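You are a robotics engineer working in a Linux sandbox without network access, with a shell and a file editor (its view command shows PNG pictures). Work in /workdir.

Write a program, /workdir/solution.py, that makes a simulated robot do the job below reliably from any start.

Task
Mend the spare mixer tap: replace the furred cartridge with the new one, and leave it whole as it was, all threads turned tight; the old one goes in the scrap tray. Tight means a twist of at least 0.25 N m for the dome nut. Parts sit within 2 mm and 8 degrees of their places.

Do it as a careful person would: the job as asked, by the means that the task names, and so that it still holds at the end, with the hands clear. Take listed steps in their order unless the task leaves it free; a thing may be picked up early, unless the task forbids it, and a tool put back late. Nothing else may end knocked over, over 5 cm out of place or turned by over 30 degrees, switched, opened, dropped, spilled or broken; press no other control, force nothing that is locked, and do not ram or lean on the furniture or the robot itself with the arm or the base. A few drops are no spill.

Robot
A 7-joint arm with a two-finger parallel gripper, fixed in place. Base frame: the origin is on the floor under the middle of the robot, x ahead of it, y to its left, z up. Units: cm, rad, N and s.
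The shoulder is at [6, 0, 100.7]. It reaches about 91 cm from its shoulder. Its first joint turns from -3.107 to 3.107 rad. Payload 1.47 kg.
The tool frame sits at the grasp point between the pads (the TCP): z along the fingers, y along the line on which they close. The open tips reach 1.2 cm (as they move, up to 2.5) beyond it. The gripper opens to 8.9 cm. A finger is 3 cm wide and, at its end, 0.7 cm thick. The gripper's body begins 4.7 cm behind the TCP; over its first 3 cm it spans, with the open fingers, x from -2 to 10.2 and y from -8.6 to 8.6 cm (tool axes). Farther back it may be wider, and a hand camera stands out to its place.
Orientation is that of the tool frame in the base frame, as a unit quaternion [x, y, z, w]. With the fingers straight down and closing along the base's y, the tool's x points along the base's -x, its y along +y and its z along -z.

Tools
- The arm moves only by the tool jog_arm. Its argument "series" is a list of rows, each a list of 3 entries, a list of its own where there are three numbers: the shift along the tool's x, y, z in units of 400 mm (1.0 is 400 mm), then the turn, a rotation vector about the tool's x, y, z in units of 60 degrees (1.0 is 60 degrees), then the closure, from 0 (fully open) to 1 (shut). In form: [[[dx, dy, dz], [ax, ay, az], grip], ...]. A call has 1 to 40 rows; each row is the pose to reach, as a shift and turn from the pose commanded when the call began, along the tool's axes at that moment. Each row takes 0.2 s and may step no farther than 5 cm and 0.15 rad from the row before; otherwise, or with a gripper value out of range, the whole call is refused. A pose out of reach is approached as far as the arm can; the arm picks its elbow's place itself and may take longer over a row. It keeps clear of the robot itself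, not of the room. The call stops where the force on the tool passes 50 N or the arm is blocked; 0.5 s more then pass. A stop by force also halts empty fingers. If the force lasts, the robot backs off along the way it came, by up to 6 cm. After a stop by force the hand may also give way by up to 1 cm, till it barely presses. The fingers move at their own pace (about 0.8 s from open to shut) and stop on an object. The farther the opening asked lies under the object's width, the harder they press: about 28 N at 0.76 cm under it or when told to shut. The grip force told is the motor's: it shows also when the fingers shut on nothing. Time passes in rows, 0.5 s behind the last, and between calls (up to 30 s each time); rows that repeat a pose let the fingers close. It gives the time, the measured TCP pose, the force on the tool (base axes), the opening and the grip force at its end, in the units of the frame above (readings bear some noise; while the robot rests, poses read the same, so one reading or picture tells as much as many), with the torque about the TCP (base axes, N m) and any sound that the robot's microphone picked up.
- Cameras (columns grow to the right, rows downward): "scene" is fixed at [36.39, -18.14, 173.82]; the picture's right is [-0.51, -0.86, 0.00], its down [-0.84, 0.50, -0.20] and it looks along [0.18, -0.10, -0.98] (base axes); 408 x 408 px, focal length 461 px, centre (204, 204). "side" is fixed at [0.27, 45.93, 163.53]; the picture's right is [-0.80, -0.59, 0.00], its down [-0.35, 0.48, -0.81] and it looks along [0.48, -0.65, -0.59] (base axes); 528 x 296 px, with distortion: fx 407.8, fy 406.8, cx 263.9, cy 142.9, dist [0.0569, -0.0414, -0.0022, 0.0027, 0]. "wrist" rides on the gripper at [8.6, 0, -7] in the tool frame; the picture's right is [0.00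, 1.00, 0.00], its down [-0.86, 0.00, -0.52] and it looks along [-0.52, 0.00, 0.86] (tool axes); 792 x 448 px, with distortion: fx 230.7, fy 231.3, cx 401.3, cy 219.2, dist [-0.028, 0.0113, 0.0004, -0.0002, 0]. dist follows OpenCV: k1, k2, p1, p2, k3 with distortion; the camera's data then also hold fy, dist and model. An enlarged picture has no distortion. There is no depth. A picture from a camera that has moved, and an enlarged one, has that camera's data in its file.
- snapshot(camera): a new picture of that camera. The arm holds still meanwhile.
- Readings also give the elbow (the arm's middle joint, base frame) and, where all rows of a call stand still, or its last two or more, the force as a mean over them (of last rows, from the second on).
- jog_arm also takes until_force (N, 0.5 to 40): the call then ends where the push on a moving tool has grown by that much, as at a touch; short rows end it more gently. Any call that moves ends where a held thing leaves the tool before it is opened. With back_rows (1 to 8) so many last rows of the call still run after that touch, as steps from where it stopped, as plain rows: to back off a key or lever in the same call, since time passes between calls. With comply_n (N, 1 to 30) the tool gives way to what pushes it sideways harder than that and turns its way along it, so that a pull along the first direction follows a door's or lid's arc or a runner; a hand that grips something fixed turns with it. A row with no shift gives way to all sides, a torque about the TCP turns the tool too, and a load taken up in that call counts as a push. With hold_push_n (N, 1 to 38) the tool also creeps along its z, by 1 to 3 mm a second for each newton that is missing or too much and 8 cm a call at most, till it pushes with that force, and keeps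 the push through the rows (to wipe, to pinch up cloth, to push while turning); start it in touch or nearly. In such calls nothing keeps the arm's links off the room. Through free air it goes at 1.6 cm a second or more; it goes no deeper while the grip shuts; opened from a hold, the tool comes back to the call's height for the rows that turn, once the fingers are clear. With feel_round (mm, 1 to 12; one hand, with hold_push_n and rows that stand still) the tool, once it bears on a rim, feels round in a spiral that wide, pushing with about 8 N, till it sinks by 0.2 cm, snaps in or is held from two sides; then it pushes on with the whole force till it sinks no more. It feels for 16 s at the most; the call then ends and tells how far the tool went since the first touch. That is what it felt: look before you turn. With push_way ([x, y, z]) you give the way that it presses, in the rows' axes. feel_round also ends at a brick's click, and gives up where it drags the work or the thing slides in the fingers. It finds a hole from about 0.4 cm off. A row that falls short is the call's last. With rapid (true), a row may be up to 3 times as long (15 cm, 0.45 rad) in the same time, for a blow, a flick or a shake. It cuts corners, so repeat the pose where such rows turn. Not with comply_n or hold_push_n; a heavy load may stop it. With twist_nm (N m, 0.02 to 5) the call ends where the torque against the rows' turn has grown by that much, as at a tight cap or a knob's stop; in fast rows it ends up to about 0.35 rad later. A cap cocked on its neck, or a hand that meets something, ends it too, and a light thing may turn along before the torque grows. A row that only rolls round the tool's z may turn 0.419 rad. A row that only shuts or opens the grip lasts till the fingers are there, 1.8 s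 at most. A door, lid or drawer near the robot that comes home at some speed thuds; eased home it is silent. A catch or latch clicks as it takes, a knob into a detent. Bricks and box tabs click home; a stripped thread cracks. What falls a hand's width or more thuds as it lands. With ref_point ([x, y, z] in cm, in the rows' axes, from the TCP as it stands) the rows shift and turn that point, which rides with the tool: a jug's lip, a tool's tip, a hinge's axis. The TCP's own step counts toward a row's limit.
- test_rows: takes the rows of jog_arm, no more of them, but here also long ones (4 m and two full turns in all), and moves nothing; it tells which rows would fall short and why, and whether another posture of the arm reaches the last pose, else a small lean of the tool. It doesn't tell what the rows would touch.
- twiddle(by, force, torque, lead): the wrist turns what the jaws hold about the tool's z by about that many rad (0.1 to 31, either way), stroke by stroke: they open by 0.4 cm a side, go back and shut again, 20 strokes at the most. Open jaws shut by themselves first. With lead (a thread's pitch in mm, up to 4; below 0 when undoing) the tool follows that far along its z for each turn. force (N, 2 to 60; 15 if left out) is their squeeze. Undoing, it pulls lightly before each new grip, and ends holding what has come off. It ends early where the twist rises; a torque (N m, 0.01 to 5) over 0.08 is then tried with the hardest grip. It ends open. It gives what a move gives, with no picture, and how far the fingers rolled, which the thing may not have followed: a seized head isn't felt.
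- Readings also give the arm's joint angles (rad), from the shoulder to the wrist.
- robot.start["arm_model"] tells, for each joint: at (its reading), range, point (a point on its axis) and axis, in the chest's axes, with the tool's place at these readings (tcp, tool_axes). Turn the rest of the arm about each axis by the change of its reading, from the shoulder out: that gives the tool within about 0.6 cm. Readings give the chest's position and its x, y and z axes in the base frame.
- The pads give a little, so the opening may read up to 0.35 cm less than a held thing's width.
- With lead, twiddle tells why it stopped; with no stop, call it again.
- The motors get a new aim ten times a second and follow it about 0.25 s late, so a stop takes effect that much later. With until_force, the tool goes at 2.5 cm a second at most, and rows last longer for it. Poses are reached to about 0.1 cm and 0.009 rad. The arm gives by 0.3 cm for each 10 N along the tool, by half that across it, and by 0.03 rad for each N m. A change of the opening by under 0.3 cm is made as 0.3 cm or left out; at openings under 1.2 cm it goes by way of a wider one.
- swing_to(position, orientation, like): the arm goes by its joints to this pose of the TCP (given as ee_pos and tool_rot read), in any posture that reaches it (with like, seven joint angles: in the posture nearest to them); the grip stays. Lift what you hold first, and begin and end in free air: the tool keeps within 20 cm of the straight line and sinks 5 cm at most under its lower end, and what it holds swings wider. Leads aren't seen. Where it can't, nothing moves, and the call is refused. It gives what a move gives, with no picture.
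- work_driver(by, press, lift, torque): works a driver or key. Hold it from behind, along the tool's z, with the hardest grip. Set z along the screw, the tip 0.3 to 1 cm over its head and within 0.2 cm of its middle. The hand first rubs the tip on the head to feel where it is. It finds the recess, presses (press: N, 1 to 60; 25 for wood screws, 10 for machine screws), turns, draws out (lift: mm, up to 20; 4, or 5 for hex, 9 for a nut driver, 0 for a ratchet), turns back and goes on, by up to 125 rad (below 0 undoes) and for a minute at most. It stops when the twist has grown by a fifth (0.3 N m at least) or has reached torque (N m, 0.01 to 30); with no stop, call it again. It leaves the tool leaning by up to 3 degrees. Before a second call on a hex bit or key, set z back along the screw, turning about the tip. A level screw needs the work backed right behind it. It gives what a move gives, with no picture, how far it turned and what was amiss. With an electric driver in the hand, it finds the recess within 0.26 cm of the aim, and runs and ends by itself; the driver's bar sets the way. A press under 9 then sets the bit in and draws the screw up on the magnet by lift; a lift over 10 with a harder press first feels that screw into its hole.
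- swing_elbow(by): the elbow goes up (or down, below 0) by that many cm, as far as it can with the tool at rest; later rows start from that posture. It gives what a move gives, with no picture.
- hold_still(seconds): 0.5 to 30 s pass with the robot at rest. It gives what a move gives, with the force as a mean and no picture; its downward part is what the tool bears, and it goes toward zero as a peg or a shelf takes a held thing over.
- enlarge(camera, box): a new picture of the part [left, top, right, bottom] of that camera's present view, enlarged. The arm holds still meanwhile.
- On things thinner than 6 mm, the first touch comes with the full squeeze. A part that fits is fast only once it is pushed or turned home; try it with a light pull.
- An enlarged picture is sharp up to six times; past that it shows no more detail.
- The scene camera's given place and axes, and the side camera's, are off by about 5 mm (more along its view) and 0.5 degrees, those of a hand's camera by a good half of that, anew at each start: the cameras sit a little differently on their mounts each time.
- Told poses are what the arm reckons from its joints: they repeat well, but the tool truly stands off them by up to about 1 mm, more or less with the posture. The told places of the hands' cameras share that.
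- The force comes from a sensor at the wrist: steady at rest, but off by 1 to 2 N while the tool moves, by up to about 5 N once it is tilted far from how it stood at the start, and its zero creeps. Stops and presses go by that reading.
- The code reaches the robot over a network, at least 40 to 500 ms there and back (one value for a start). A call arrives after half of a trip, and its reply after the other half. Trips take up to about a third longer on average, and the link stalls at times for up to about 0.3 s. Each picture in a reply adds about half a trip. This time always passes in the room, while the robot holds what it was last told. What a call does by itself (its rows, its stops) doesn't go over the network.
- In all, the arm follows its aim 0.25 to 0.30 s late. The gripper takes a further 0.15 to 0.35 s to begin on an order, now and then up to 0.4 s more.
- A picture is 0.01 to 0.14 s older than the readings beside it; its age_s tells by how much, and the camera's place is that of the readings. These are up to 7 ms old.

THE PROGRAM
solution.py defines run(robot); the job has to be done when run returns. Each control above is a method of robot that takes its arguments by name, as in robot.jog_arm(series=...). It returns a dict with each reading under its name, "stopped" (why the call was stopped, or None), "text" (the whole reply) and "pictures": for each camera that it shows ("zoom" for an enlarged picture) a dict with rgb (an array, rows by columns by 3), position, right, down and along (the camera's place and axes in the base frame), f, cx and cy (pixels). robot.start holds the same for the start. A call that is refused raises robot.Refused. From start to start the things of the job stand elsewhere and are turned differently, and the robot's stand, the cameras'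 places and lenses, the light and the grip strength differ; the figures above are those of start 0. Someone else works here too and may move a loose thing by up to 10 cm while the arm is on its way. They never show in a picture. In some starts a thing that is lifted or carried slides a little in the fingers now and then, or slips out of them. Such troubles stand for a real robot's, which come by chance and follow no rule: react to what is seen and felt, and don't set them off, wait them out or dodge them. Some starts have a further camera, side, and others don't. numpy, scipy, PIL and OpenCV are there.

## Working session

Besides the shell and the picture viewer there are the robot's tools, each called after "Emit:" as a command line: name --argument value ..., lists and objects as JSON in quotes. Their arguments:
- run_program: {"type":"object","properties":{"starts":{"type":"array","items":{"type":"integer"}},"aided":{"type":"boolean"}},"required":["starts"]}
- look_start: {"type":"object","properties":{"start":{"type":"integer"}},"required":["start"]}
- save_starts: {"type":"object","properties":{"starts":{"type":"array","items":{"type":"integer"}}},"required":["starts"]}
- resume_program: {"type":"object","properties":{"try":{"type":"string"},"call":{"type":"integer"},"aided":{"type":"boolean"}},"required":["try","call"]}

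Start 0 reads:
time_s: 0.0
ee_pos: [44.35, -27.23, 110.14]
tool_rot: [0.0, 1.0, 0.0, 0.0]
ft_force: [0.0, 0.0, 0.0]
ft_torque: [0.0, 0.0, 0.0]
grip_width: 8.88
finger_force: 0.1
joint angles: [-0.588, -0.021, -0.028, 1.679, 0.0, 1.484, 2.524]
elbow: [9.79, -2.69, 130.09]
chest position: [0.02, -0.0, 100.69]
chest axes: [[1.0, 0.0, 0.0], [0.0, 1.0, 0.0], [0.0, 0.0, 1.0]]
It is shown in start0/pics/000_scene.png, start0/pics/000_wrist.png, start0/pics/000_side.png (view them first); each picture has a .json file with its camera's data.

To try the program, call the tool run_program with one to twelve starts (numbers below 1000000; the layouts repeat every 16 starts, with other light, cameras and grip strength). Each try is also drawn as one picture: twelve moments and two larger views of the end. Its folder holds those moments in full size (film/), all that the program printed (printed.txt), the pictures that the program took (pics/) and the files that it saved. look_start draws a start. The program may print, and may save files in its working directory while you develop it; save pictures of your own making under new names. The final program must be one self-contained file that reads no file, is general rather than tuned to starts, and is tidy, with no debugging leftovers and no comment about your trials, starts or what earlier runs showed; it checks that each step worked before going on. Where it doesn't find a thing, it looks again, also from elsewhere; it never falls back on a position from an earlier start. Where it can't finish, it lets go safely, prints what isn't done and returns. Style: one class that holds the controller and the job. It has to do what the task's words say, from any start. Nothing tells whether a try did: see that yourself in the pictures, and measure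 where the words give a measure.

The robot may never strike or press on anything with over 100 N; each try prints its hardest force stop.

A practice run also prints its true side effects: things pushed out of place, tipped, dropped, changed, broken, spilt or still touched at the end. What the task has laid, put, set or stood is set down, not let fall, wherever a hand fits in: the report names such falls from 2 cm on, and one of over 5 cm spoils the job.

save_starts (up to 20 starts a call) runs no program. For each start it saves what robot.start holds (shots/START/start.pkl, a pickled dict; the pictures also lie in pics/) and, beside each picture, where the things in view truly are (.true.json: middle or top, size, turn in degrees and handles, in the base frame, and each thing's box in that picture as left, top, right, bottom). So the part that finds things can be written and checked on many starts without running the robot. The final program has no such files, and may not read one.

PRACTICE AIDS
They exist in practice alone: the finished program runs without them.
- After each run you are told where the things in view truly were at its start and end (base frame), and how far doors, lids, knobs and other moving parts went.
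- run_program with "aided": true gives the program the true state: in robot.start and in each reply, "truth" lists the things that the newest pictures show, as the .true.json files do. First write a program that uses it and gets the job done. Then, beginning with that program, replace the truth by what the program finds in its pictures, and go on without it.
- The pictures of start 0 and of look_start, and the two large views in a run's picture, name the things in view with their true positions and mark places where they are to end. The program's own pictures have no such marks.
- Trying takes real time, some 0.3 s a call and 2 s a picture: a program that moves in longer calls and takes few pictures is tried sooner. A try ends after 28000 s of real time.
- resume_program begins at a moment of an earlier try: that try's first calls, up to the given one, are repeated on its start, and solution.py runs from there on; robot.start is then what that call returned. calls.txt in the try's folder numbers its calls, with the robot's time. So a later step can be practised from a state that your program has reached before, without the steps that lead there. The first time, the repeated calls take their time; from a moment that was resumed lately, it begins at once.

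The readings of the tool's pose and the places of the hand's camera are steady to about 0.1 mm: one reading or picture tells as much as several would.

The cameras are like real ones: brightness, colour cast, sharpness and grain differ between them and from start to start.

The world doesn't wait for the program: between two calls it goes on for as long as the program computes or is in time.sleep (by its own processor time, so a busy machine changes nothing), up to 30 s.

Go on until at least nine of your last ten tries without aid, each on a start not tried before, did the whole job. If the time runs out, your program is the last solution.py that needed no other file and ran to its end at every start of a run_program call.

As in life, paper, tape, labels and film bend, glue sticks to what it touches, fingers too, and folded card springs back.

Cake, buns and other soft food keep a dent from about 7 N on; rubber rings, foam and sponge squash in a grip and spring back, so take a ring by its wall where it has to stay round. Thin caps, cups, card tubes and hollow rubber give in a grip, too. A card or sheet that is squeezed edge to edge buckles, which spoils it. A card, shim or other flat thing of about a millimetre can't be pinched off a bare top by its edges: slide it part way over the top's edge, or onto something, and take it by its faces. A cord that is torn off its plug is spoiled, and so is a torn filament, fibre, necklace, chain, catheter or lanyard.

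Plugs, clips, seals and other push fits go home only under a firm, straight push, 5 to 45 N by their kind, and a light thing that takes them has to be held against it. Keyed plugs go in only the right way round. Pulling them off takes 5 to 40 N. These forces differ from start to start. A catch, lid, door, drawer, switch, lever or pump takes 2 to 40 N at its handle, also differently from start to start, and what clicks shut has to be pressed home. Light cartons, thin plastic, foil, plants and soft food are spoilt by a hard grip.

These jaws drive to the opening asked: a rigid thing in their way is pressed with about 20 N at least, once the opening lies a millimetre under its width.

```bash
cd /workdir; ls -laR . | head -50; cat start0/pics/*.json
```

```text
.:
total 16
drwxr-xr-x  4 agent agent 4096 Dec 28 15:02 .
drwxr-xr-x 22 root  root  4096 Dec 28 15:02 ..
drwxr-xr-x  2 agent agent 4096 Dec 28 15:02 pics
drwxr-xr-x  3 agent agent 4096 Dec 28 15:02 start0

./pics:
total 8
drwxr-xr-x 2 agent agent 4096 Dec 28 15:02 .
drwxr-xr-x 4 agent agent 4096 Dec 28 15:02 ..

./start0:
total 12
drwxr-xr-x 3 agent agent 4096 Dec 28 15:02 .
drwxr-xr-x 4 agent agent 4096 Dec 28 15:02 ..
drwxr-xr-x 2 agent agent 4096 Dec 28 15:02 pics

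./start0/pics:
total 820
drwxr-xr-x 2 agent agent   4096 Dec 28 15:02 .
drwxr-xr-x 3 agent agent   4096 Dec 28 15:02 ..
-rw-r--r-- 1 agent agent    198 Jan  1  1970 000_scene.json
-rw-r--r-- 1 agent agent 239434 Jan  1  1970 000_scene.png
-rw-r--r-- 1 agent agent    273 Jan  1  1970 000_side.json
-rw-r--r-- 1 agent agent 192679 Jan  1  1970 000_side.png
-rw-r--r-- 1 agent agent    272 Jan  1  1970 000_wrist.json
-rw-r--r-- 1 agent agent 377286 Jan  1  1970 000_wrist.png
{"position": [36.39, -18.14, 173.82], "right": [-0.5084, -0.8611, 0.0], "down": [-0.8429, 0.4977, -0.2043], "along": [0.1759, -0.1039, -0.9789], "f": 460.9, "cx": 204.0, "cy": 204.0, "age_s": 0.103}{"position": [0.27, 45.93, 163.53], "right": [-0.8042, -0.5943, 0.0], "down": [-0.352, 0.4763, -0.8057], "along": [0.4789, -0.648, -0.5923], "f": 407.8, "cx": 263.9, "cy": 142.9, "fy": 406.8, "dist": [0.0569, -0.0414, -0.0022, 0.0027, 0], "model": "radial", "age_s": 0.117}{"position": [35.76, -27.23, 117.19], "right": [-0.0013, 1.0, 0.0018], "down": [0.8564, 0.0002, 0.5163], "along": [0.5163, 0.0022, -0.8564], "f": 230.7, "cx": 401.3, "cy": 219.2, "fy": 231.3, "dist": [-0.028, 0.0113, 0.0004, -0.0002, 0], "model": "radial", "age_s": 0.095}
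```

View /workdir/start0/pics/000_scene.png

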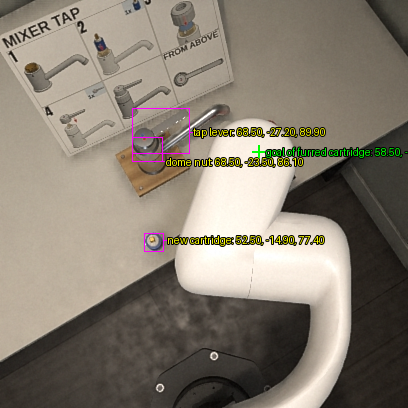

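View /workdir/start0/pics/000_wrist.png

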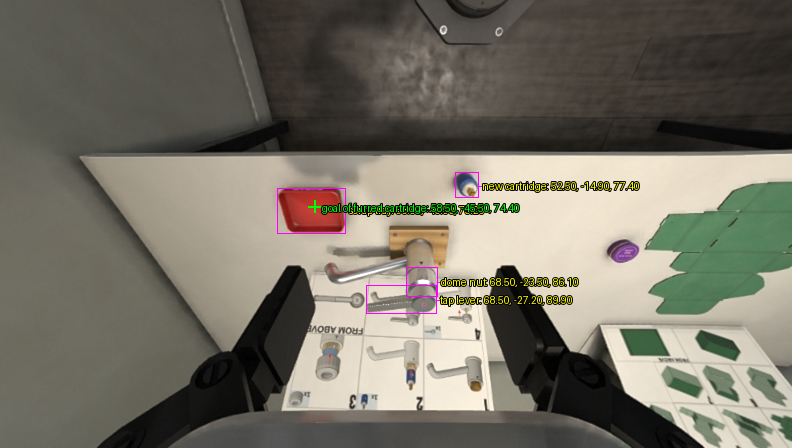

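View /workdir/start0/pics/000_side.png

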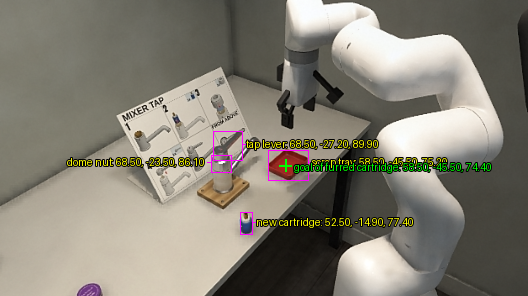

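Emit:
save_starts --starts '[0,1,2,3,4,5,6,7,8,9,10,11,12,13,14,15]'

```text
shots/0: start.pkl, pics/000_scene.true.json, pics/000_wrist.true.json, pics/000_side.true.json
shots/1: start.pkl, pics/000_scene.true.json, pics/000_wrist.true.json, pics/000_side.true.json
shots/2: start.pkl, pics/000_scene.true.json, pics/000_wrist.true.json, pics/000_side.true.json
shots/3: start.pkl, pics/000_scene.true.json, pics/000_wrist.true.json, pics/000_side.true.json
shots/4: start.pkl, pics/000_scene.true.json, pics/000_wrist.true.json, pics/000_side.true.json
shots/5: start.pkl, pics/000_scene.true.json, pics/000_wrist.true.json, pics/000_side.true.json
shots/6: start.pkl, pics/000_scene.true.json, pics/000_wrist.true.json, pics/000_side.true.json
shots/7: start.pkl, pics/000_scene.true.json, pics/000_wrist.true.json, pics/000_side.true.json
shots/8: start.pkl, pics/000_scene.true.json, pics/000_wrist.true.json, pics/000_side.true.json
shots/9: start.pkl, pics/000_scene.true.json, pics/000_wrist.true.json, pics/000_side.true.json
shots/10: start.pkl, pics/000_scene.true.json, pics/000_wrist.true.json, pics/000_side.true.json
shots/11: start.pkl, pics/000_scene.true.json, pics/000_wrist.true.json, pics/000_side.true.json
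shots/12: start.pkl, pics/000_scene.true.json, pics/000_wrist.true.json, pics/000_side.true.json
shots/13: start.pkl, pics/000_scene.true.json, pics/000_wrist.true.json, pics/000_side.true.json
shots/14: start.pkl, pics/000_scene.true.json, pics/000_wrist.true.json, pics/000_side.true.json
shots/15: start.pkl, pics/000_scene.true.json, pics/000_wrist.true.json, pics/000_side.true.json
```

```bash
cd /workdir; ls -R shots | head -40; cat shots/0/pics/*.true.json; nproc; python3 -c "import cv2,scipy,numpy;print(cv2.__version__,scipy.__version__,numpy.__version__)"; pip list 2>/dev/null
```

```text
shots:
0
1
10
11
12
13
14
15
2
3
4
5
6
7
8
9

shots/0:
pics
start.pkl

shots/0/pics:
000_scene.json
000_scene.png
000_scene.true.json
000_side.json
000_side.png
000_side.true.json
000_wrist.json
000_wrist.png
000_wrist.true.json

shots/1:
pics
start.pkl

shots/1/pics:
000_scene.json
000_scene.png
{"time_s": 0.0, "things": [{"name": "new cartridge", "centre": [52.5, -14.9, 77.4], "size": [3.5, 3.8, 6.8], "yaw": 164.0, "tilt": 0, "foot_top_z": [74.0, 80.8], "box": [144, 233, 163, 251]}, {"name": "dome nut", "centre": [68.5, -23.5, 86.1], "size": [5.6, 5.6, 3.5], "yaw": -90.0, "tilt": 0, "foot_top_z": [84.4, 87.9], "box": [132, 137, 162, 161]}, {"name": "tap lever", "centre": [68.5, -27.2, 89.9], "size": [11.8, 4.4, 3.6], "yaw": -90.0, "tilt": 0, "foot_top_z": [88.1, 91.7], "box": [132, 108, 189, 153]}, {"name": "mixer scrap", "top": [58.5, -45.5, 74.4], "size": [11.4, 9.0], "yaw": -90.0}, {"name": "scrap tray", "centre": [58.5, -45.5, 75.2], "size": [12.0, 9.6, 2.5], "yaw": -90.0, "tilt": 0, "foot_top_z": [74.0, 76.5]}]}{"time_s": 0.0, "things": [{"name": "new cartridge", "centre": [52.5, -14.9, 77.4], "size": [3.5, 3.8, 6.8], "yaw": 164.0, "tilt": 0, "foot_top_z": [74.0, 80.8],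 "box": [240, 212, 252, 234]}, {"name": "dome nut", "centre": [68.5, -23.5, 86.1], "size": [5.6, 5.6, 3.5], "yaw": -90.0, "tilt": 0, "foot_top_z": [84.4, 87.9], "box": [211, 155, 231, 172]}, {"name": "tap lever", "centre": [68.5, -27.2, 89.9], "size": [11.8, 4.4, 3.6], "yaw": -90.0, "tilt": 0, "foot_top_z": [88.1, 91.7], "box": [213, 131, 242, 160]}, {"name": "mixer scrap", "top": [58.5, -45.5, 74.4], "size": [11.4, 9.0], "yaw": -90.0}, {"name": "scrap tray", "centre": [58.5, -45.5, 75.2], "size": [12.0, 9.6, 2.5], "yaw": -90.0, "tilt": 0, "foot_top_z": [74.0, 76.5], "box": [268, 150, 308, 180]}]}{"time_s": 0.0, "things": [{"name": "new cartridge", "centre": [52.5, -14.9, 77.4], "size": [3.5, 3.8, 6.8], "yaw": 164.0, "tilt": 0, "foot_top_z": [74.0, 80.8], "box": [455, 172, 478, 197]}, {"name": "dome nut", "centre": [68.5, -23.5, 86.1], "size": [5.6, 5.6, 3.5], "yaw": -90.0, "tilt": 0, "foot_top_z": [84.4, 87.9], "box": [406, 267, 437, 296]}, {"name": "tap lever", "centre": [68.5, -27.2, 89.9], "size": [11.8, 4.4, 3.6], "yaw": -90.0, "tilt": 0, "foot_top_z": [88.1, 91.7], "box": [366, 285, 436, 313]}, {"name": "mixer scrap", "top": [58.5, -45.5, 74.4], "size": [11.4, 9.0], "yaw": -90.0}, {"name": "scrap tray", "centre": [58.5, -45.5, 75.2], "size": [12.0, 9.6, 2.5], "yaw": -90.0, "tilt": 0, "foot_top_z": [74.0, 76.5], "box": [277, 188, 345, 233]}]}2
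4.12.0 1.16.1 2.3.5
```

```bash
cd /workdir; cat > dump.py <<'E'
import pickle,json,numpy as np,cv2
ims={'wrist':[], 'scene':[], 'side':[]}
for s in range(16):
    d=pickle.load(open(f'shots/{s}/start.pkl','rb'))
    if s==0:
        for k,v in d.items():
            if k!='pictures': print(k,v)
        print({k:(v if k!='rgb' else v.shape) for k,v in d['pictures']['wrist'].items()})
    th={}
    for c in d['pictures']:
        for t in json.load(open(f'shots/{s}/pics/000_{c}.true.json'))['things']: th[t['name']]=t
        ims[c].append(d['pictures'][c]['rgb'])
    print(s,d['ee_pos'],d['tool_rot'],d.get('chest position',d.get('chest_position')),[(c,p['rgb'].shape,p['f'],p['position']) for c,p in d['pictures'].items()])
    for t in th.values(): print('    ',{k:v for k,v in t.items() if k!='box'})
for c,l in ims.items():
    H,W=(336,594) if c!='scene' else (408,408)
    l=[cv2.resize(i,(W,H)) for i in l]
    while len(l)<16:l.append(l[0]*0)
    m=np.vstack([np.hstack(l[i*4:i*4+4]) for i in range(4)])
    cv2.imwrite(f'pics/all_{c}.png',m[...,::-1])
E
python3 dump.py
```

```text
stopped None
text time_s: 0.0
ee_pos: [44.35, -27.23, 110.14]
tool_rot: [0.0, 1.0, 0.0, 0.0]
ft_force: [0.0, 0.0, 0.0]
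ft_torque: [0.0, 0.0, 0.0]
grip_width: 8.88
finger_force: 0.1
joint angles: [-0.588, -0.021, -0.028, 1.679, 0.0, 1.484, 2.524]
elbow: [9.79, -2.69, 130.09]
chest position: [0.02, -0.0, 100.69]
chest axes: [[1.0, 0.0, 0.0], [0.0, 1.0, 0.0], [0.0, 0.0, 1.0]]
time_s 0.0
ee_pos [44.35, -27.23, 110.14]
tool_rot [0.0, 1.0, 0.0, 0.0]
ft_force [0.0, 0.0, 0.0]
ft_torque [0.0, 0.0, 0.0]
grip_width 8.88
finger_force 0.1
joint angles [-0.588, -0.021, -0.028, 1.679, 0.0, 1.484, 2.524]
elbow [9.79, -2.69, 130.09]
chest position [0.02, -0.0, 100.69]
chest axes [[1.0, 0.0, 0.0], [0.0, 1.0, 0.0], [0.0, 0.0, 1.0]]
arm_model {'at': [-0.58887, -0.02025, -0.02845, 1.67848, -0.00052, 1.48388, 2.5241], 'range': [[-3.05433, 3.05433], [-2.02458, 2.05949], [-3.05433, 3.05433], [-0.05236, 3.15905], [-3.05433, 3.05433], [-1.65806, 3.10669], [-3.05433, 3.05433]], 'point': [[6.0, 0.0, 0.0], [6.0, 0.0, 0.0], [5.51, 0.33, 29.29], [9.79, -2.71, 29.4], [38.16, -22.85, 34.13], [38.16, -22.85, 34.13], [44.36, -27.24, 24.42]], 'axis': [[0.0, 0.0, 1.0], [0.5554, 0.8316, 0.0], [-0.0168, 0.0113, 0.9998], [0.5788, 0.8155, 0.0006], [0.8124, -0.5765, -0.0874], [0.5787, 0.8155, 0.0], [-0.0004, 0.0003, -1.0]], 'slides': [False, False, False, False, False, False, False], 'tcp': [44.35, -27.24, 9.44], 'tool_axes': [[-1.0, -0.0003, 0.0004], [-0.0003, 1.0, 0.0003], [-0.0004, 0.0003, -1.0]]}
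{'position': array([ 35.76, -27.23, 117.19]), 'right': array([-0.0013,  1.    ,  0.0018]), 'down': array([8.564e-01, 2.000e-04, 5.163e-01]), 'along': array([ 0.5163,  0.0022, -0.8564]), 'f': 230.7, 'cx': 401.3, 'cy': 219.2, 'fy': 231.3, 'dist': array([-0.028 ,  0.0113,  0.0004, -0.0002,  0.    ]), 'model': 'radial', 'age_s': 0.095, 'rgb': (448, 792, 3)}
0 [44.35, -27.23, 110.14] [0.0, 1.0, 0.0, 0.0] [0.02, -0.0, 100.69] [('scene', (408, 408, 3), 460.9, array([ 36.39, -18.14, 173.82])), ('wrist', (448, 792, 3), 230.7, array([ 35.76, -27.23, 117.19])), ('side', (296, 528, 3), 407.8, array([  0.27,  45.93, 163.53]))]
     {'name': 'new cartridge', 'centre': [52.5, -14.9, 77.4], 'size': [3.5, 3.8, 6.8], 'yaw': 164.0, 'tilt': 0, 'foot_top_z': [74.0, 80.8]}
     {'name': 'dome nut', 'centre': [68.5, -23.5, 86.1], 'size': [5.6, 5.6, 3.5], 'yaw': -90.0, 'tilt': 0, 'foot_top_z': [84.4, 87.9]}
     {'name': 'tap lever', 'centre': [68.5, -27.2, 89.9], 'size': [11.8, 4.4, 3.6], 'yaw': -90.0, 'tilt': 0, 'foot_top_z': [88.1, 91.7]}
     {'name': 'mixer scrap', 'top': [58.5, -45.5, 74.4], 'size': [11.4, 9.0], 'yaw': -90.0}
     {'name': 'scrap tray', 'centre': [58.5, -45.5, 75.2], 'size': [12.0, 9.6, 2.5], 'yaw': -90.0, 'tilt': 0, 'foot_top_z': [74.0, 76.5]}
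1 [37.46, -11.43, 108.08] [0.0, 1.0, 0.0, 0.0] [-0.0, -0.01, 100.7] [('scene', (408, 408, 3), 491.9, array([ 22.59, -35.99, 170.04])), ('wrist', (448, 792, 3), 230.7, array([ 28.78, -11.46, 115.15])), ('side', (296, 528, 3), 407.8, array([ 33.67,  37.15, 184.  ]))]
     {'name': 'new cartridge', 'centre': [66.4, -23.4, 77.4], 'size': [3.5, 3.8, 6.8], 'yaw': -30.0, 'tilt': 0, 'foot_top_z': [74.0, 80.8]}
     {'name': 'dome nut', 'centre': [58.5, -28.5, 86.1], 'size': [5.6, 5.6, 3.5], 'yaw': -90.0, 'tilt': 0, 'foot_top_z': [84.4, 87.9]}
     {'name': 'tap lever', 'centre': [58.5, -32.2, 89.9], 'size': [11.8, 4.4, 3.6], 'yaw': -90.0, 'tilt': 0, 'foot_top_z': [88.1, 91.7]}
     {'name': 'mixer scrap', 'top': [48.5, -50.5, 74.4], 'size': [11.4, 9.0], 'yaw': -90.0}
2 [23.8, 38.06, 109.24] [0.001, 1.0, 0.0, 0.0] [0.01, -0.02, 100.7] [('scene', (408, 408, 3), 560.5, array([ 16.69,   7.85, 208.04])), ('wrist', (448, 792, 3), 230.7, array([ 15.2 ,  37.99, 116.31])), ('side', (296, 528, 3), 407.8, array([ 23.35,  88.61, 148.8 ]))]
     {'name': 'new cartridge', 'centre': [55.0, 34.4, 77.4], 'size': [3.5, 3.8, 6.8], 'yaw': -158.0, 'tilt': 0, 'foot_top_z': [74.0, 80.8]}
     {'name': 'dome nut', 'centre': [43.8, 38.9, 86.1], 'size': [5.6, 5.6, 3.5], 'yaw': -45.0, 'tilt': 0, 'foot_top_z': [84.4, 87.9]}
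     {'name': 'tap lever', 'centre': [46.5, 36.3, 89.9], 'size': [11.8, 4.4, 3.6], 'yaw': -45.0, 'tilt': 0, 'foot_top_z': [88.1, 91.7]}
     {'name': 'mixer scrap', 'top': [52.3, 16.3, 74.4], 'size': [11.4, 9.0], 'yaw': -45.0}
3 [40.27, 2.4, 117.68] [0.0, 1.0, 0.0, 0.001] [0.0, 0.02, 100.72] [('scene', (408, 408, 3), 521.9, array([ 62.  , -11.43, 178.59])), ('wrist', (448, 792, 3), 230.7, array([ 31.67,   2.37, 124.73])), ('side', (296, 528, 3), 407.8, array([-22.32,  59.66, 119.29]))]
     {'name': 'new cartridge', 'centre': [62.6, -14.8, 77.4], 'size': [3.5, 3.8, 6.8], 'yaw': -161.0, 'tilt': 0, 'foot_top_z': [74.0, 80.8]}
     {'name': 'dome nut', 'centre': [63.5, -23.5, 86.1], 'size': [5.6, 5.6, 3.5], 'yaw': -90.0, 'tilt': 0, 'foot_top_z': [84.4, 87.9]}
     {'name': 'tap lever', 'centre': [63.5, -27.2, 89.9], 'size': [11.8, 4.4, 3.6], 'yaw': -90.0, 'tilt': 0, 'foot_top_z': [88.1, 91.7]}
     {'name': 'mixer scrap', 'top': [53.5, -45.5, 74.4], 'size': [11.4, 9.0], 'yaw': -90.0}
4 [38.95, 12.32, 114.05] [0.0, 1.0, 0.0, -0.001] [-0.01, -0.0, 100.69] [('scene', (408, 408, 3), 509.0, array([ 33.67, -11.34, 177.45])), ('wrist', (448, 792, 3), 230.7, array([ 30.28,  12.35, 121.12])), ('side', (296, 528, 3), 407.8, array([ 10.46, -75.12, 191.98]))]
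     {'name': 'new cartridge', 'centre': [56.8, -15.3, 77.4], 'size': [3.5, 3.8, 6.8], 'yaw': -9.0, 'tilt': 0, 'foot_top_z': [74.0, 80.8]}
     {'name': 'dome nut', 'centre': [68.5, -23.5, 86.1], 'size': [5.6, 5.6, 3.5], 'yaw': -90.0, 'tilt': 0, 'foot_top_z': [84.4, 87.9]}
     {'name': 'tap lever', 'centre': [68.5, -27.2, 89.9], 'size': [11.8, 4.4, 3.6], 'yaw': -90.0, 'tilt': 0, 'foot_top_z': [88.1, 91.7]}
     {'name': 'mixer scrap', 'top': [58.5, -45.5, 74.4], 'size': [11.4, 9.0], 'yaw': -90.0}
5 [38.11, -14.77, 114.38] [0.0, 1.0, 0.0, 0.0] [-0.0, -0.02, 100.71] [('scene', (408, 408, 3), 418.2, array([ 43.87, -18.99, 178.06])), ('wrist', (448, 792, 3), 230.7, array([ 29.5 , -14.73, 121.43])), ('side', (296, 528, 3), 407.8, array([ 11.27,  46.73, 183.58]))]
     {'name': 'new cartridge', 'centre': [51.4, 2.2, 77.4], 'size': [3.5, 3.8, 6.8], 'yaw': -108.0, 'tilt': 0, 'foot_top_z': [74.0, 80.8]}
     {'name': 'dome nut', 'centre': [63.5, -13.5, 86.1], 'size': [5.6, 5.6, 3.5], 'yaw': -90.0, 'tilt': 0, 'foot_top_z': [84.4, 87.9]}
     {'name': 'tap lever', 'centre': [63.5, -17.2, 89.9], 'size': [11.8, 4.4, 3.6], 'yaw': -90.0, 'tilt': 0, 'foot_top_z': [88.1, 91.7]}
     {'name': 'mixer scrap', 'top': [53.5, -35.5, 74.4], 'size': [11.4, 9.0], 'yaw': -90.0}
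6 [42.73, -16.96, 107.59] [-0.001, 1.0, 0.0, 0.001] [0.01, 0.01, 100.71] [('scene', (408, 408, 3), 539.9, array([ 36.67, -31.18, 177.44])), ('wrist', (448, 792, 3), 230.7, array([ 34.08, -16.9 , 114.63])), ('side', (296, 528, 3), 407.8, array([ 12.88,  45.92, 111.26]))]
     {'name': 'new cartridge', 'centre': [55.9, -6.9, 77.4], 'size': [3.5, 3.8, 6.8], 'yaw': 17.0, 'tilt': 0, 'foot_top_z': [74.0, 80.8]}
     {'name': 'dome nut', 'centre': [58.5, -18.5, 86.1], 'size': [5.6, 5.6, 3.5], 'yaw': -90.0, 'tilt': 0, 'foot_top_z': [84.4, 87.9]}
     {'name': 'tap lever', 'centre': [58.5, -22.2, 89.9], 'size': [11.8, 4.4, 3.6], 'yaw': -90.0, 'tilt': 0, 'foot_top_z': [88.1, 91.7]}
     {'name': 'mixer scrap', 'top': [48.5, -40.5, 74.4], 'size': [11.4, 9.0], 'yaw': -90.0}
     {'name': 'scrap tray', 'centre': [48.5, -40.5, 75.2], 'size': [12.0, 9.6, 2.5], 'yaw': -90.0, 'tilt': 0, 'foot_top_z': [74.0, 76.5]}
7 [45.99, -27.14, 114.5] [0.0, 1.0, 0.0, 0.0] [-0.0, 0.0, 100.69] [('scene', (408, 408, 3), 516.1, array([ 42.13, -45.11, 172.28])), ('wrist', (448, 792, 3), 230.7, array([ 37.41, -27.12, 121.55])), ('side', (296, 528, 3), 407.8, array([ 17.37,  34.63, 134.8 ]))]
     {'name': 'new cartridge', 'centre': [63.6, -6.4, 77.4], 'size': [3.5, 3.8, 6.8], 'yaw': 72.0, 'tilt': 0, 'foot_top_z': [74.0, 80.8]}
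     {'name': 'dome nut', 'centre': [63.5, -18.5, 86.1], 'size': [5.6, 5.6, 3.5], 'yaw': -90.0, 'tilt': 0, 'foot_top_z': [84.4, 87.9]}
     {'name': 'tap lever', 'centre': [63.5, -22.2, 89.9], 'size': [11.8, 4.4, 3.6], 'yaw': -90.0, 'tilt': 0, 'foot_top_z': [88.1, 91.7]}
     {'name': 'mixer scrap', 'top': [53.5, -40.5, 74.4], 'size': [11.4, 9.0], 'yaw': -90.0}
     {'name': 'scrap tray', 'centre': [53.5, -40.5, 75.2], 'size': [12.0, 9.6, 2.5], 'yaw': -90.0, 'tilt': 0, 'foot_top_z': [74.0, 76.5]}
8 [19.92, -41.4, 111.32] [0.0, 1.0, 0.0, 0.001] [-0.01, -0.01, 100.7] [('scene', (408, 408, 3), 474.6, array([ 45.7 , -36.56, 177.38])), ('wrist', (448, 792, 3), 230.7, array([ 11.22, -41.37, 118.37])), ('side', (296, 528, 3), 407.8, array([ 35.39,  35.37, 144.99]))]
     {'name': 'new cartridge', 'centre': [60.7, -9.4, 77.4], 'size': [3.5, 3.8, 6.8], 'yaw': 98.0, 'tilt': 0, 'foot_top_z': [74.0, 80.8]}
     {'name': 'dome nut', 'centre': [63.5, -23.5, 86.1], 'size': [5.6, 5.6, 3.5], 'yaw': -90.0, 'tilt': 0, 'foot_top_z': [84.4, 87.9]}
     {'name': 'tap lever', 'centre': [63.5, -27.2, 89.9], 'size': [11.8, 4.4, 3.6], 'yaw': -90.0, 'tilt': 0, 'foot_top_z': [88.1, 91.7]}
     {'name': 'mixer scrap', 'top': [53.5, -45.5, 74.4], 'size': [11.4, 9.0], 'yaw': -90.0}
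9 [35.97, -29.15, 109.84] [0.001, 1.0, 0.0, 0.0] [-0.0, 0.0, 100.71] [('scene', (408, 408, 3), 475.1, array([ 32.81,  -8.93, 179.71])), ('wrist', (448, 792, 3), 230.7, array([ 27.25, -29.13, 116.93])), ('side', (296, 528, 3), 407.8, array([ 15.33,  57.59, 184.23]))]
     {'name': 'new cartridge', 'centre': [52.6, -6.0, 77.4], 'size': [3.5, 3.8, 6.8], 'yaw': 112.0, 'tilt': 0, 'foot_top_z': [74.0, 80.8]}
     {'name': 'dome nut', 'centre': [63.5, -13.5, 86.1], 'size': [5.6, 5.6, 3.5], 'yaw': -90.0, 'tilt': 0, 'foot_top_z': [84.4, 87.9]}
     {'name': 'tap lever', 'centre': [63.5, -17.2, 89.9], 'size': [11.8, 4.4, 3.6], 'yaw': -90.0, 'tilt': 0, 'foot_top_z': [88.1, 91.7]}
     {'name': 'mixer scrap', 'top': [53.5, -35.5, 74.4], 'size': [11.4, 9.0], 'yaw': -90.0}
     {'name': 'scrap tray', 'centre': [53.5, -35.5, 75.2], 'size': [12.0, 9.6, 2.5], 'yaw': -90.0, 'tilt': 0, 'foot_top_z': [74.0, 76.5]}
10 [27.48, -31.05, 114.64] [0.0, 1.0, 0.0, 0.0] [-0.01, 0.01, 100.69] [('scene', (408, 408, 3), 504.9, array([ 38.52,   7.2 , 176.57])), ('wrist', (448, 792, 3), 230.7, array([ 18.73, -31.06, 121.66])), ('side', (296, 528, 3), 366.0, array([  0.74, -68.49, 146.55]))]
     {'name': 'new cartridge', 'centre': [60.3, -2.9, 77.4], 'size': [3.5, 3.8, 6.8], 'yaw': 57.0, 'tilt': 0, 'foot_top_z': [74.0, 80.8]}
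     {'name': 'dome nut', 'centre': [58.5, -18.5, 86.1], 'size': [5.6, 5.6, 3.5], 'yaw': -90.0, 'tilt': 0, 'foot_top_z': [84.4, 87.9]}
     {'name': 'tap lever', 'centre': [58.5, -22.2, 89.9], 'size': [11.8, 4.4, 3.6], 'yaw': -90.0, 'tilt': 0, 'foot_top_z': [88.1, 91.7]}
     {'name': 'mixer scrap', 'top': [48.5, -40.5, 74.4], 'size': [11.4, 9.0], 'yaw': -90.0}
11 [38.5, -7.06, 115.72] [0.0, 1.0, 0.0, 0.0] [-0.02, 0.0, 100.71] [('scene', (408, 408, 3), 428.8, array([ 38.3 , -23.72, 180.26])), ('wrist', (448, 792, 3), 230.7, array([ 29.84,  -7.05, 122.77])), ('side', (296, 528, 3), 407.8, array([ 26.02,  64.64, 182.  ]))]
     {'name': 'new cartridge', 'centre': [49.2, -6.0, 77.4], 'size': [3.5, 3.8, 6.8], 'yaw': -55.0, 'tilt': 0, 'foot_top_z': [74.0, 80.8]}
     {'name': 'dome nut', 'centre': [58.5, -13.5, 86.1], 'size': [5.6, 5.6, 3.5], 'yaw': -90.0, 'tilt': 0, 'foot_top_z': [84.4, 87.9]}
     {'name': 'tap lever', 'centre': [58.5, -17.2, 89.9], 'size': [11.8, 4.4, 3.6], 'yaw': -90.0, 'tilt': 0, 'foot_top_z': [88.1, 91.7]}
     {'name': 'mixer scrap', 'top': [48.5, -35.5, 74.4], 'size': [11.4, 9.0], 'yaw': -90.0}
12 [19.65, -47.64, 110.0] [0.001, 1.0, 0.0, -0.001] [0.01, 0.01, 100.71] [('scene', (408, 408, 3), 456.4, array([ 42.91, -10.35, 183.24])), ('wrist', (448, 792, 3), 230.7, array([ 11.11, -47.62, 117.08])), ('side', (296, 528, 3), 407.8, array([ 56.79,  61.37, 184.68]))]
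     {'name': 'new cartridge', 'centre': [60.9, -10.7, 77.4], 'size': [3.5, 3.8, 6.8], 'yaw': 61.0, 'tilt': 0, 'foot_top_z': [74.0, 80.8]}
     {'name': 'dome nut', 'centre': [68.5, -23.5, 86.1], 'size': [5.6, 5.6, 3.5], 'yaw': -90.0, 'tilt': 0, 'foot_top_z': [84.4, 87.9]}
     {'name': 'tap lever', 'centre': [68.5, -27.2, 89.9], 'size': [11.8, 4.4, 3.6], 'yaw': -90.0, 'tilt': 0, 'foot_top_z': [88.1, 91.7]}
     {'name': 'mixer scrap', 'top': [58.5, -45.5, 74.4], 'size': [11.4, 9.0], 'yaw': -90.0}
13 [39.17, 1.25, 117.12] [0.001, 1.0, 0.001, 0.0] [-0.01, -0.01, 100.69] [('scene', (408, 408, 3), 410.9, array([ 31.24, -31.64, 172.16])), ('wrist', (448, 792, 3), 230.7, array([ 30.53,   1.33, 124.19])), ('side', (296, 528, 3), 363.3, array([ 57.14,  46.74, 147.32]))]
     {'name': 'new cartridge', 'centre': [64.9, -1.4, 77.4], 'size': [3.5, 3.8, 6.8], 'yaw': 9.0, 'tilt': 0, 'foot_top_z': [74.0, 80.8]}
     {'name': 'dome nut', 'centre': [63.5, -13.5, 86.1], 'size': [5.6, 5.6, 3.5], 'yaw': -90.0, 'tilt': 0, 'foot_top_z': [84.4, 87.9]}
     {'name': 'tap lever', 'centre': [63.5, -17.2, 89.9], 'size': [11.8, 4.4, 3.6], 'yaw': -90.0, 'tilt': 0, 'foot_top_z': [88.1, 91.7]}
     {'name': 'mixer scrap', 'top': [53.5, -35.5, 74.4], 'size': [11.4, 9.0], 'yaw': -90.0}
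14 [36.8, -33.28, 109.51] [0.0, 1.0, 0.0, 0.0] [-0.0, 0.0, 100.7] [('scene', (408, 408, 3), 462.3, array([ 44.89, -24.81, 179.24])), ('wrist', (448, 792, 3), 230.7, array([ 28.17, -33.23, 116.58])), ('side', (296, 528, 3), 407.8, array([ -1.45,  58.61, 168.02]))]
     {'name': 'new cartridge', 'centre': [60.5, 3.9, 77.4], 'size': [3.5, 3.8, 6.8], 'yaw': -39.0, 'tilt': 0, 'foot_top_z': [74.0, 80.8]}
     {'name': 'dome nut', 'centre': [63.5, -13.5, 86.1], 'size': [5.6, 5.6, 3.5], 'yaw': -90.0, 'tilt': 0, 'foot_top_z': [84.4, 87.9]}
     {'name': 'tap lever', 'centre': [63.5, -17.2, 89.9], 'size': [11.8, 4.4, 3.6], 'yaw': -90.0, 'tilt': 0, 'foot_top_z': [88.1, 91.7]}
     {'name': 'mixer scrap', 'top': [53.5, -35.5, 74.4], 'size': [11.4, 9.0], 'yaw': -90.0}
     {'name': 'scrap tray', 'centre': [53.5, -35.5, 75.2], 'size': [12.0, 9.6, 2.5], 'yaw': -90.0, 'tilt': 0, 'foot_top_z': [74.0, 76.5]}
15 [41.24, -6.69, 109.65] [0.0, 1.0, 0.0, 0.0] [0.01, 0.01, 100.69] [('scene', (408, 408, 3), 450.6, array([ 43.31, -34.35, 176.31])), ('wrist', (448, 792, 3), 230.7, array([ 32.57,  -6.63, 116.71])), ('side', (296, 528, 3), 407.8, array([ 37.18,  46.59, 138.15]))]
     {'name': 'new cartridge', 'centre': [77.4, -5.7, 77.4], 'size': [3.5, 3.8, 6.8], 'yaw': 161.0, 'tilt': 0, 'foot_top_z': [74.0, 80.8]}
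     {'name': 'dome nut', 'centre': [68.5, -13.5, 86.1], 'size': [5.6, 5.6, 3.5], 'yaw': -90.0, 'tilt': 0, 'foot_top_z': [84.4, 87.9]}
     {'name': 'tap lever', 'centre': [68.5, -17.2, 89.9], 'size': [11.8, 4.4, 3.6], 'yaw': -90.0, 'tilt': 0, 'foot_top_z': [88.1, 91.7]}
     {'name': 'mixer scrap', 'top': [58.5, -35.5, 74.4], 'size': [11.4, 9.0], 'yaw': -90.0}
```

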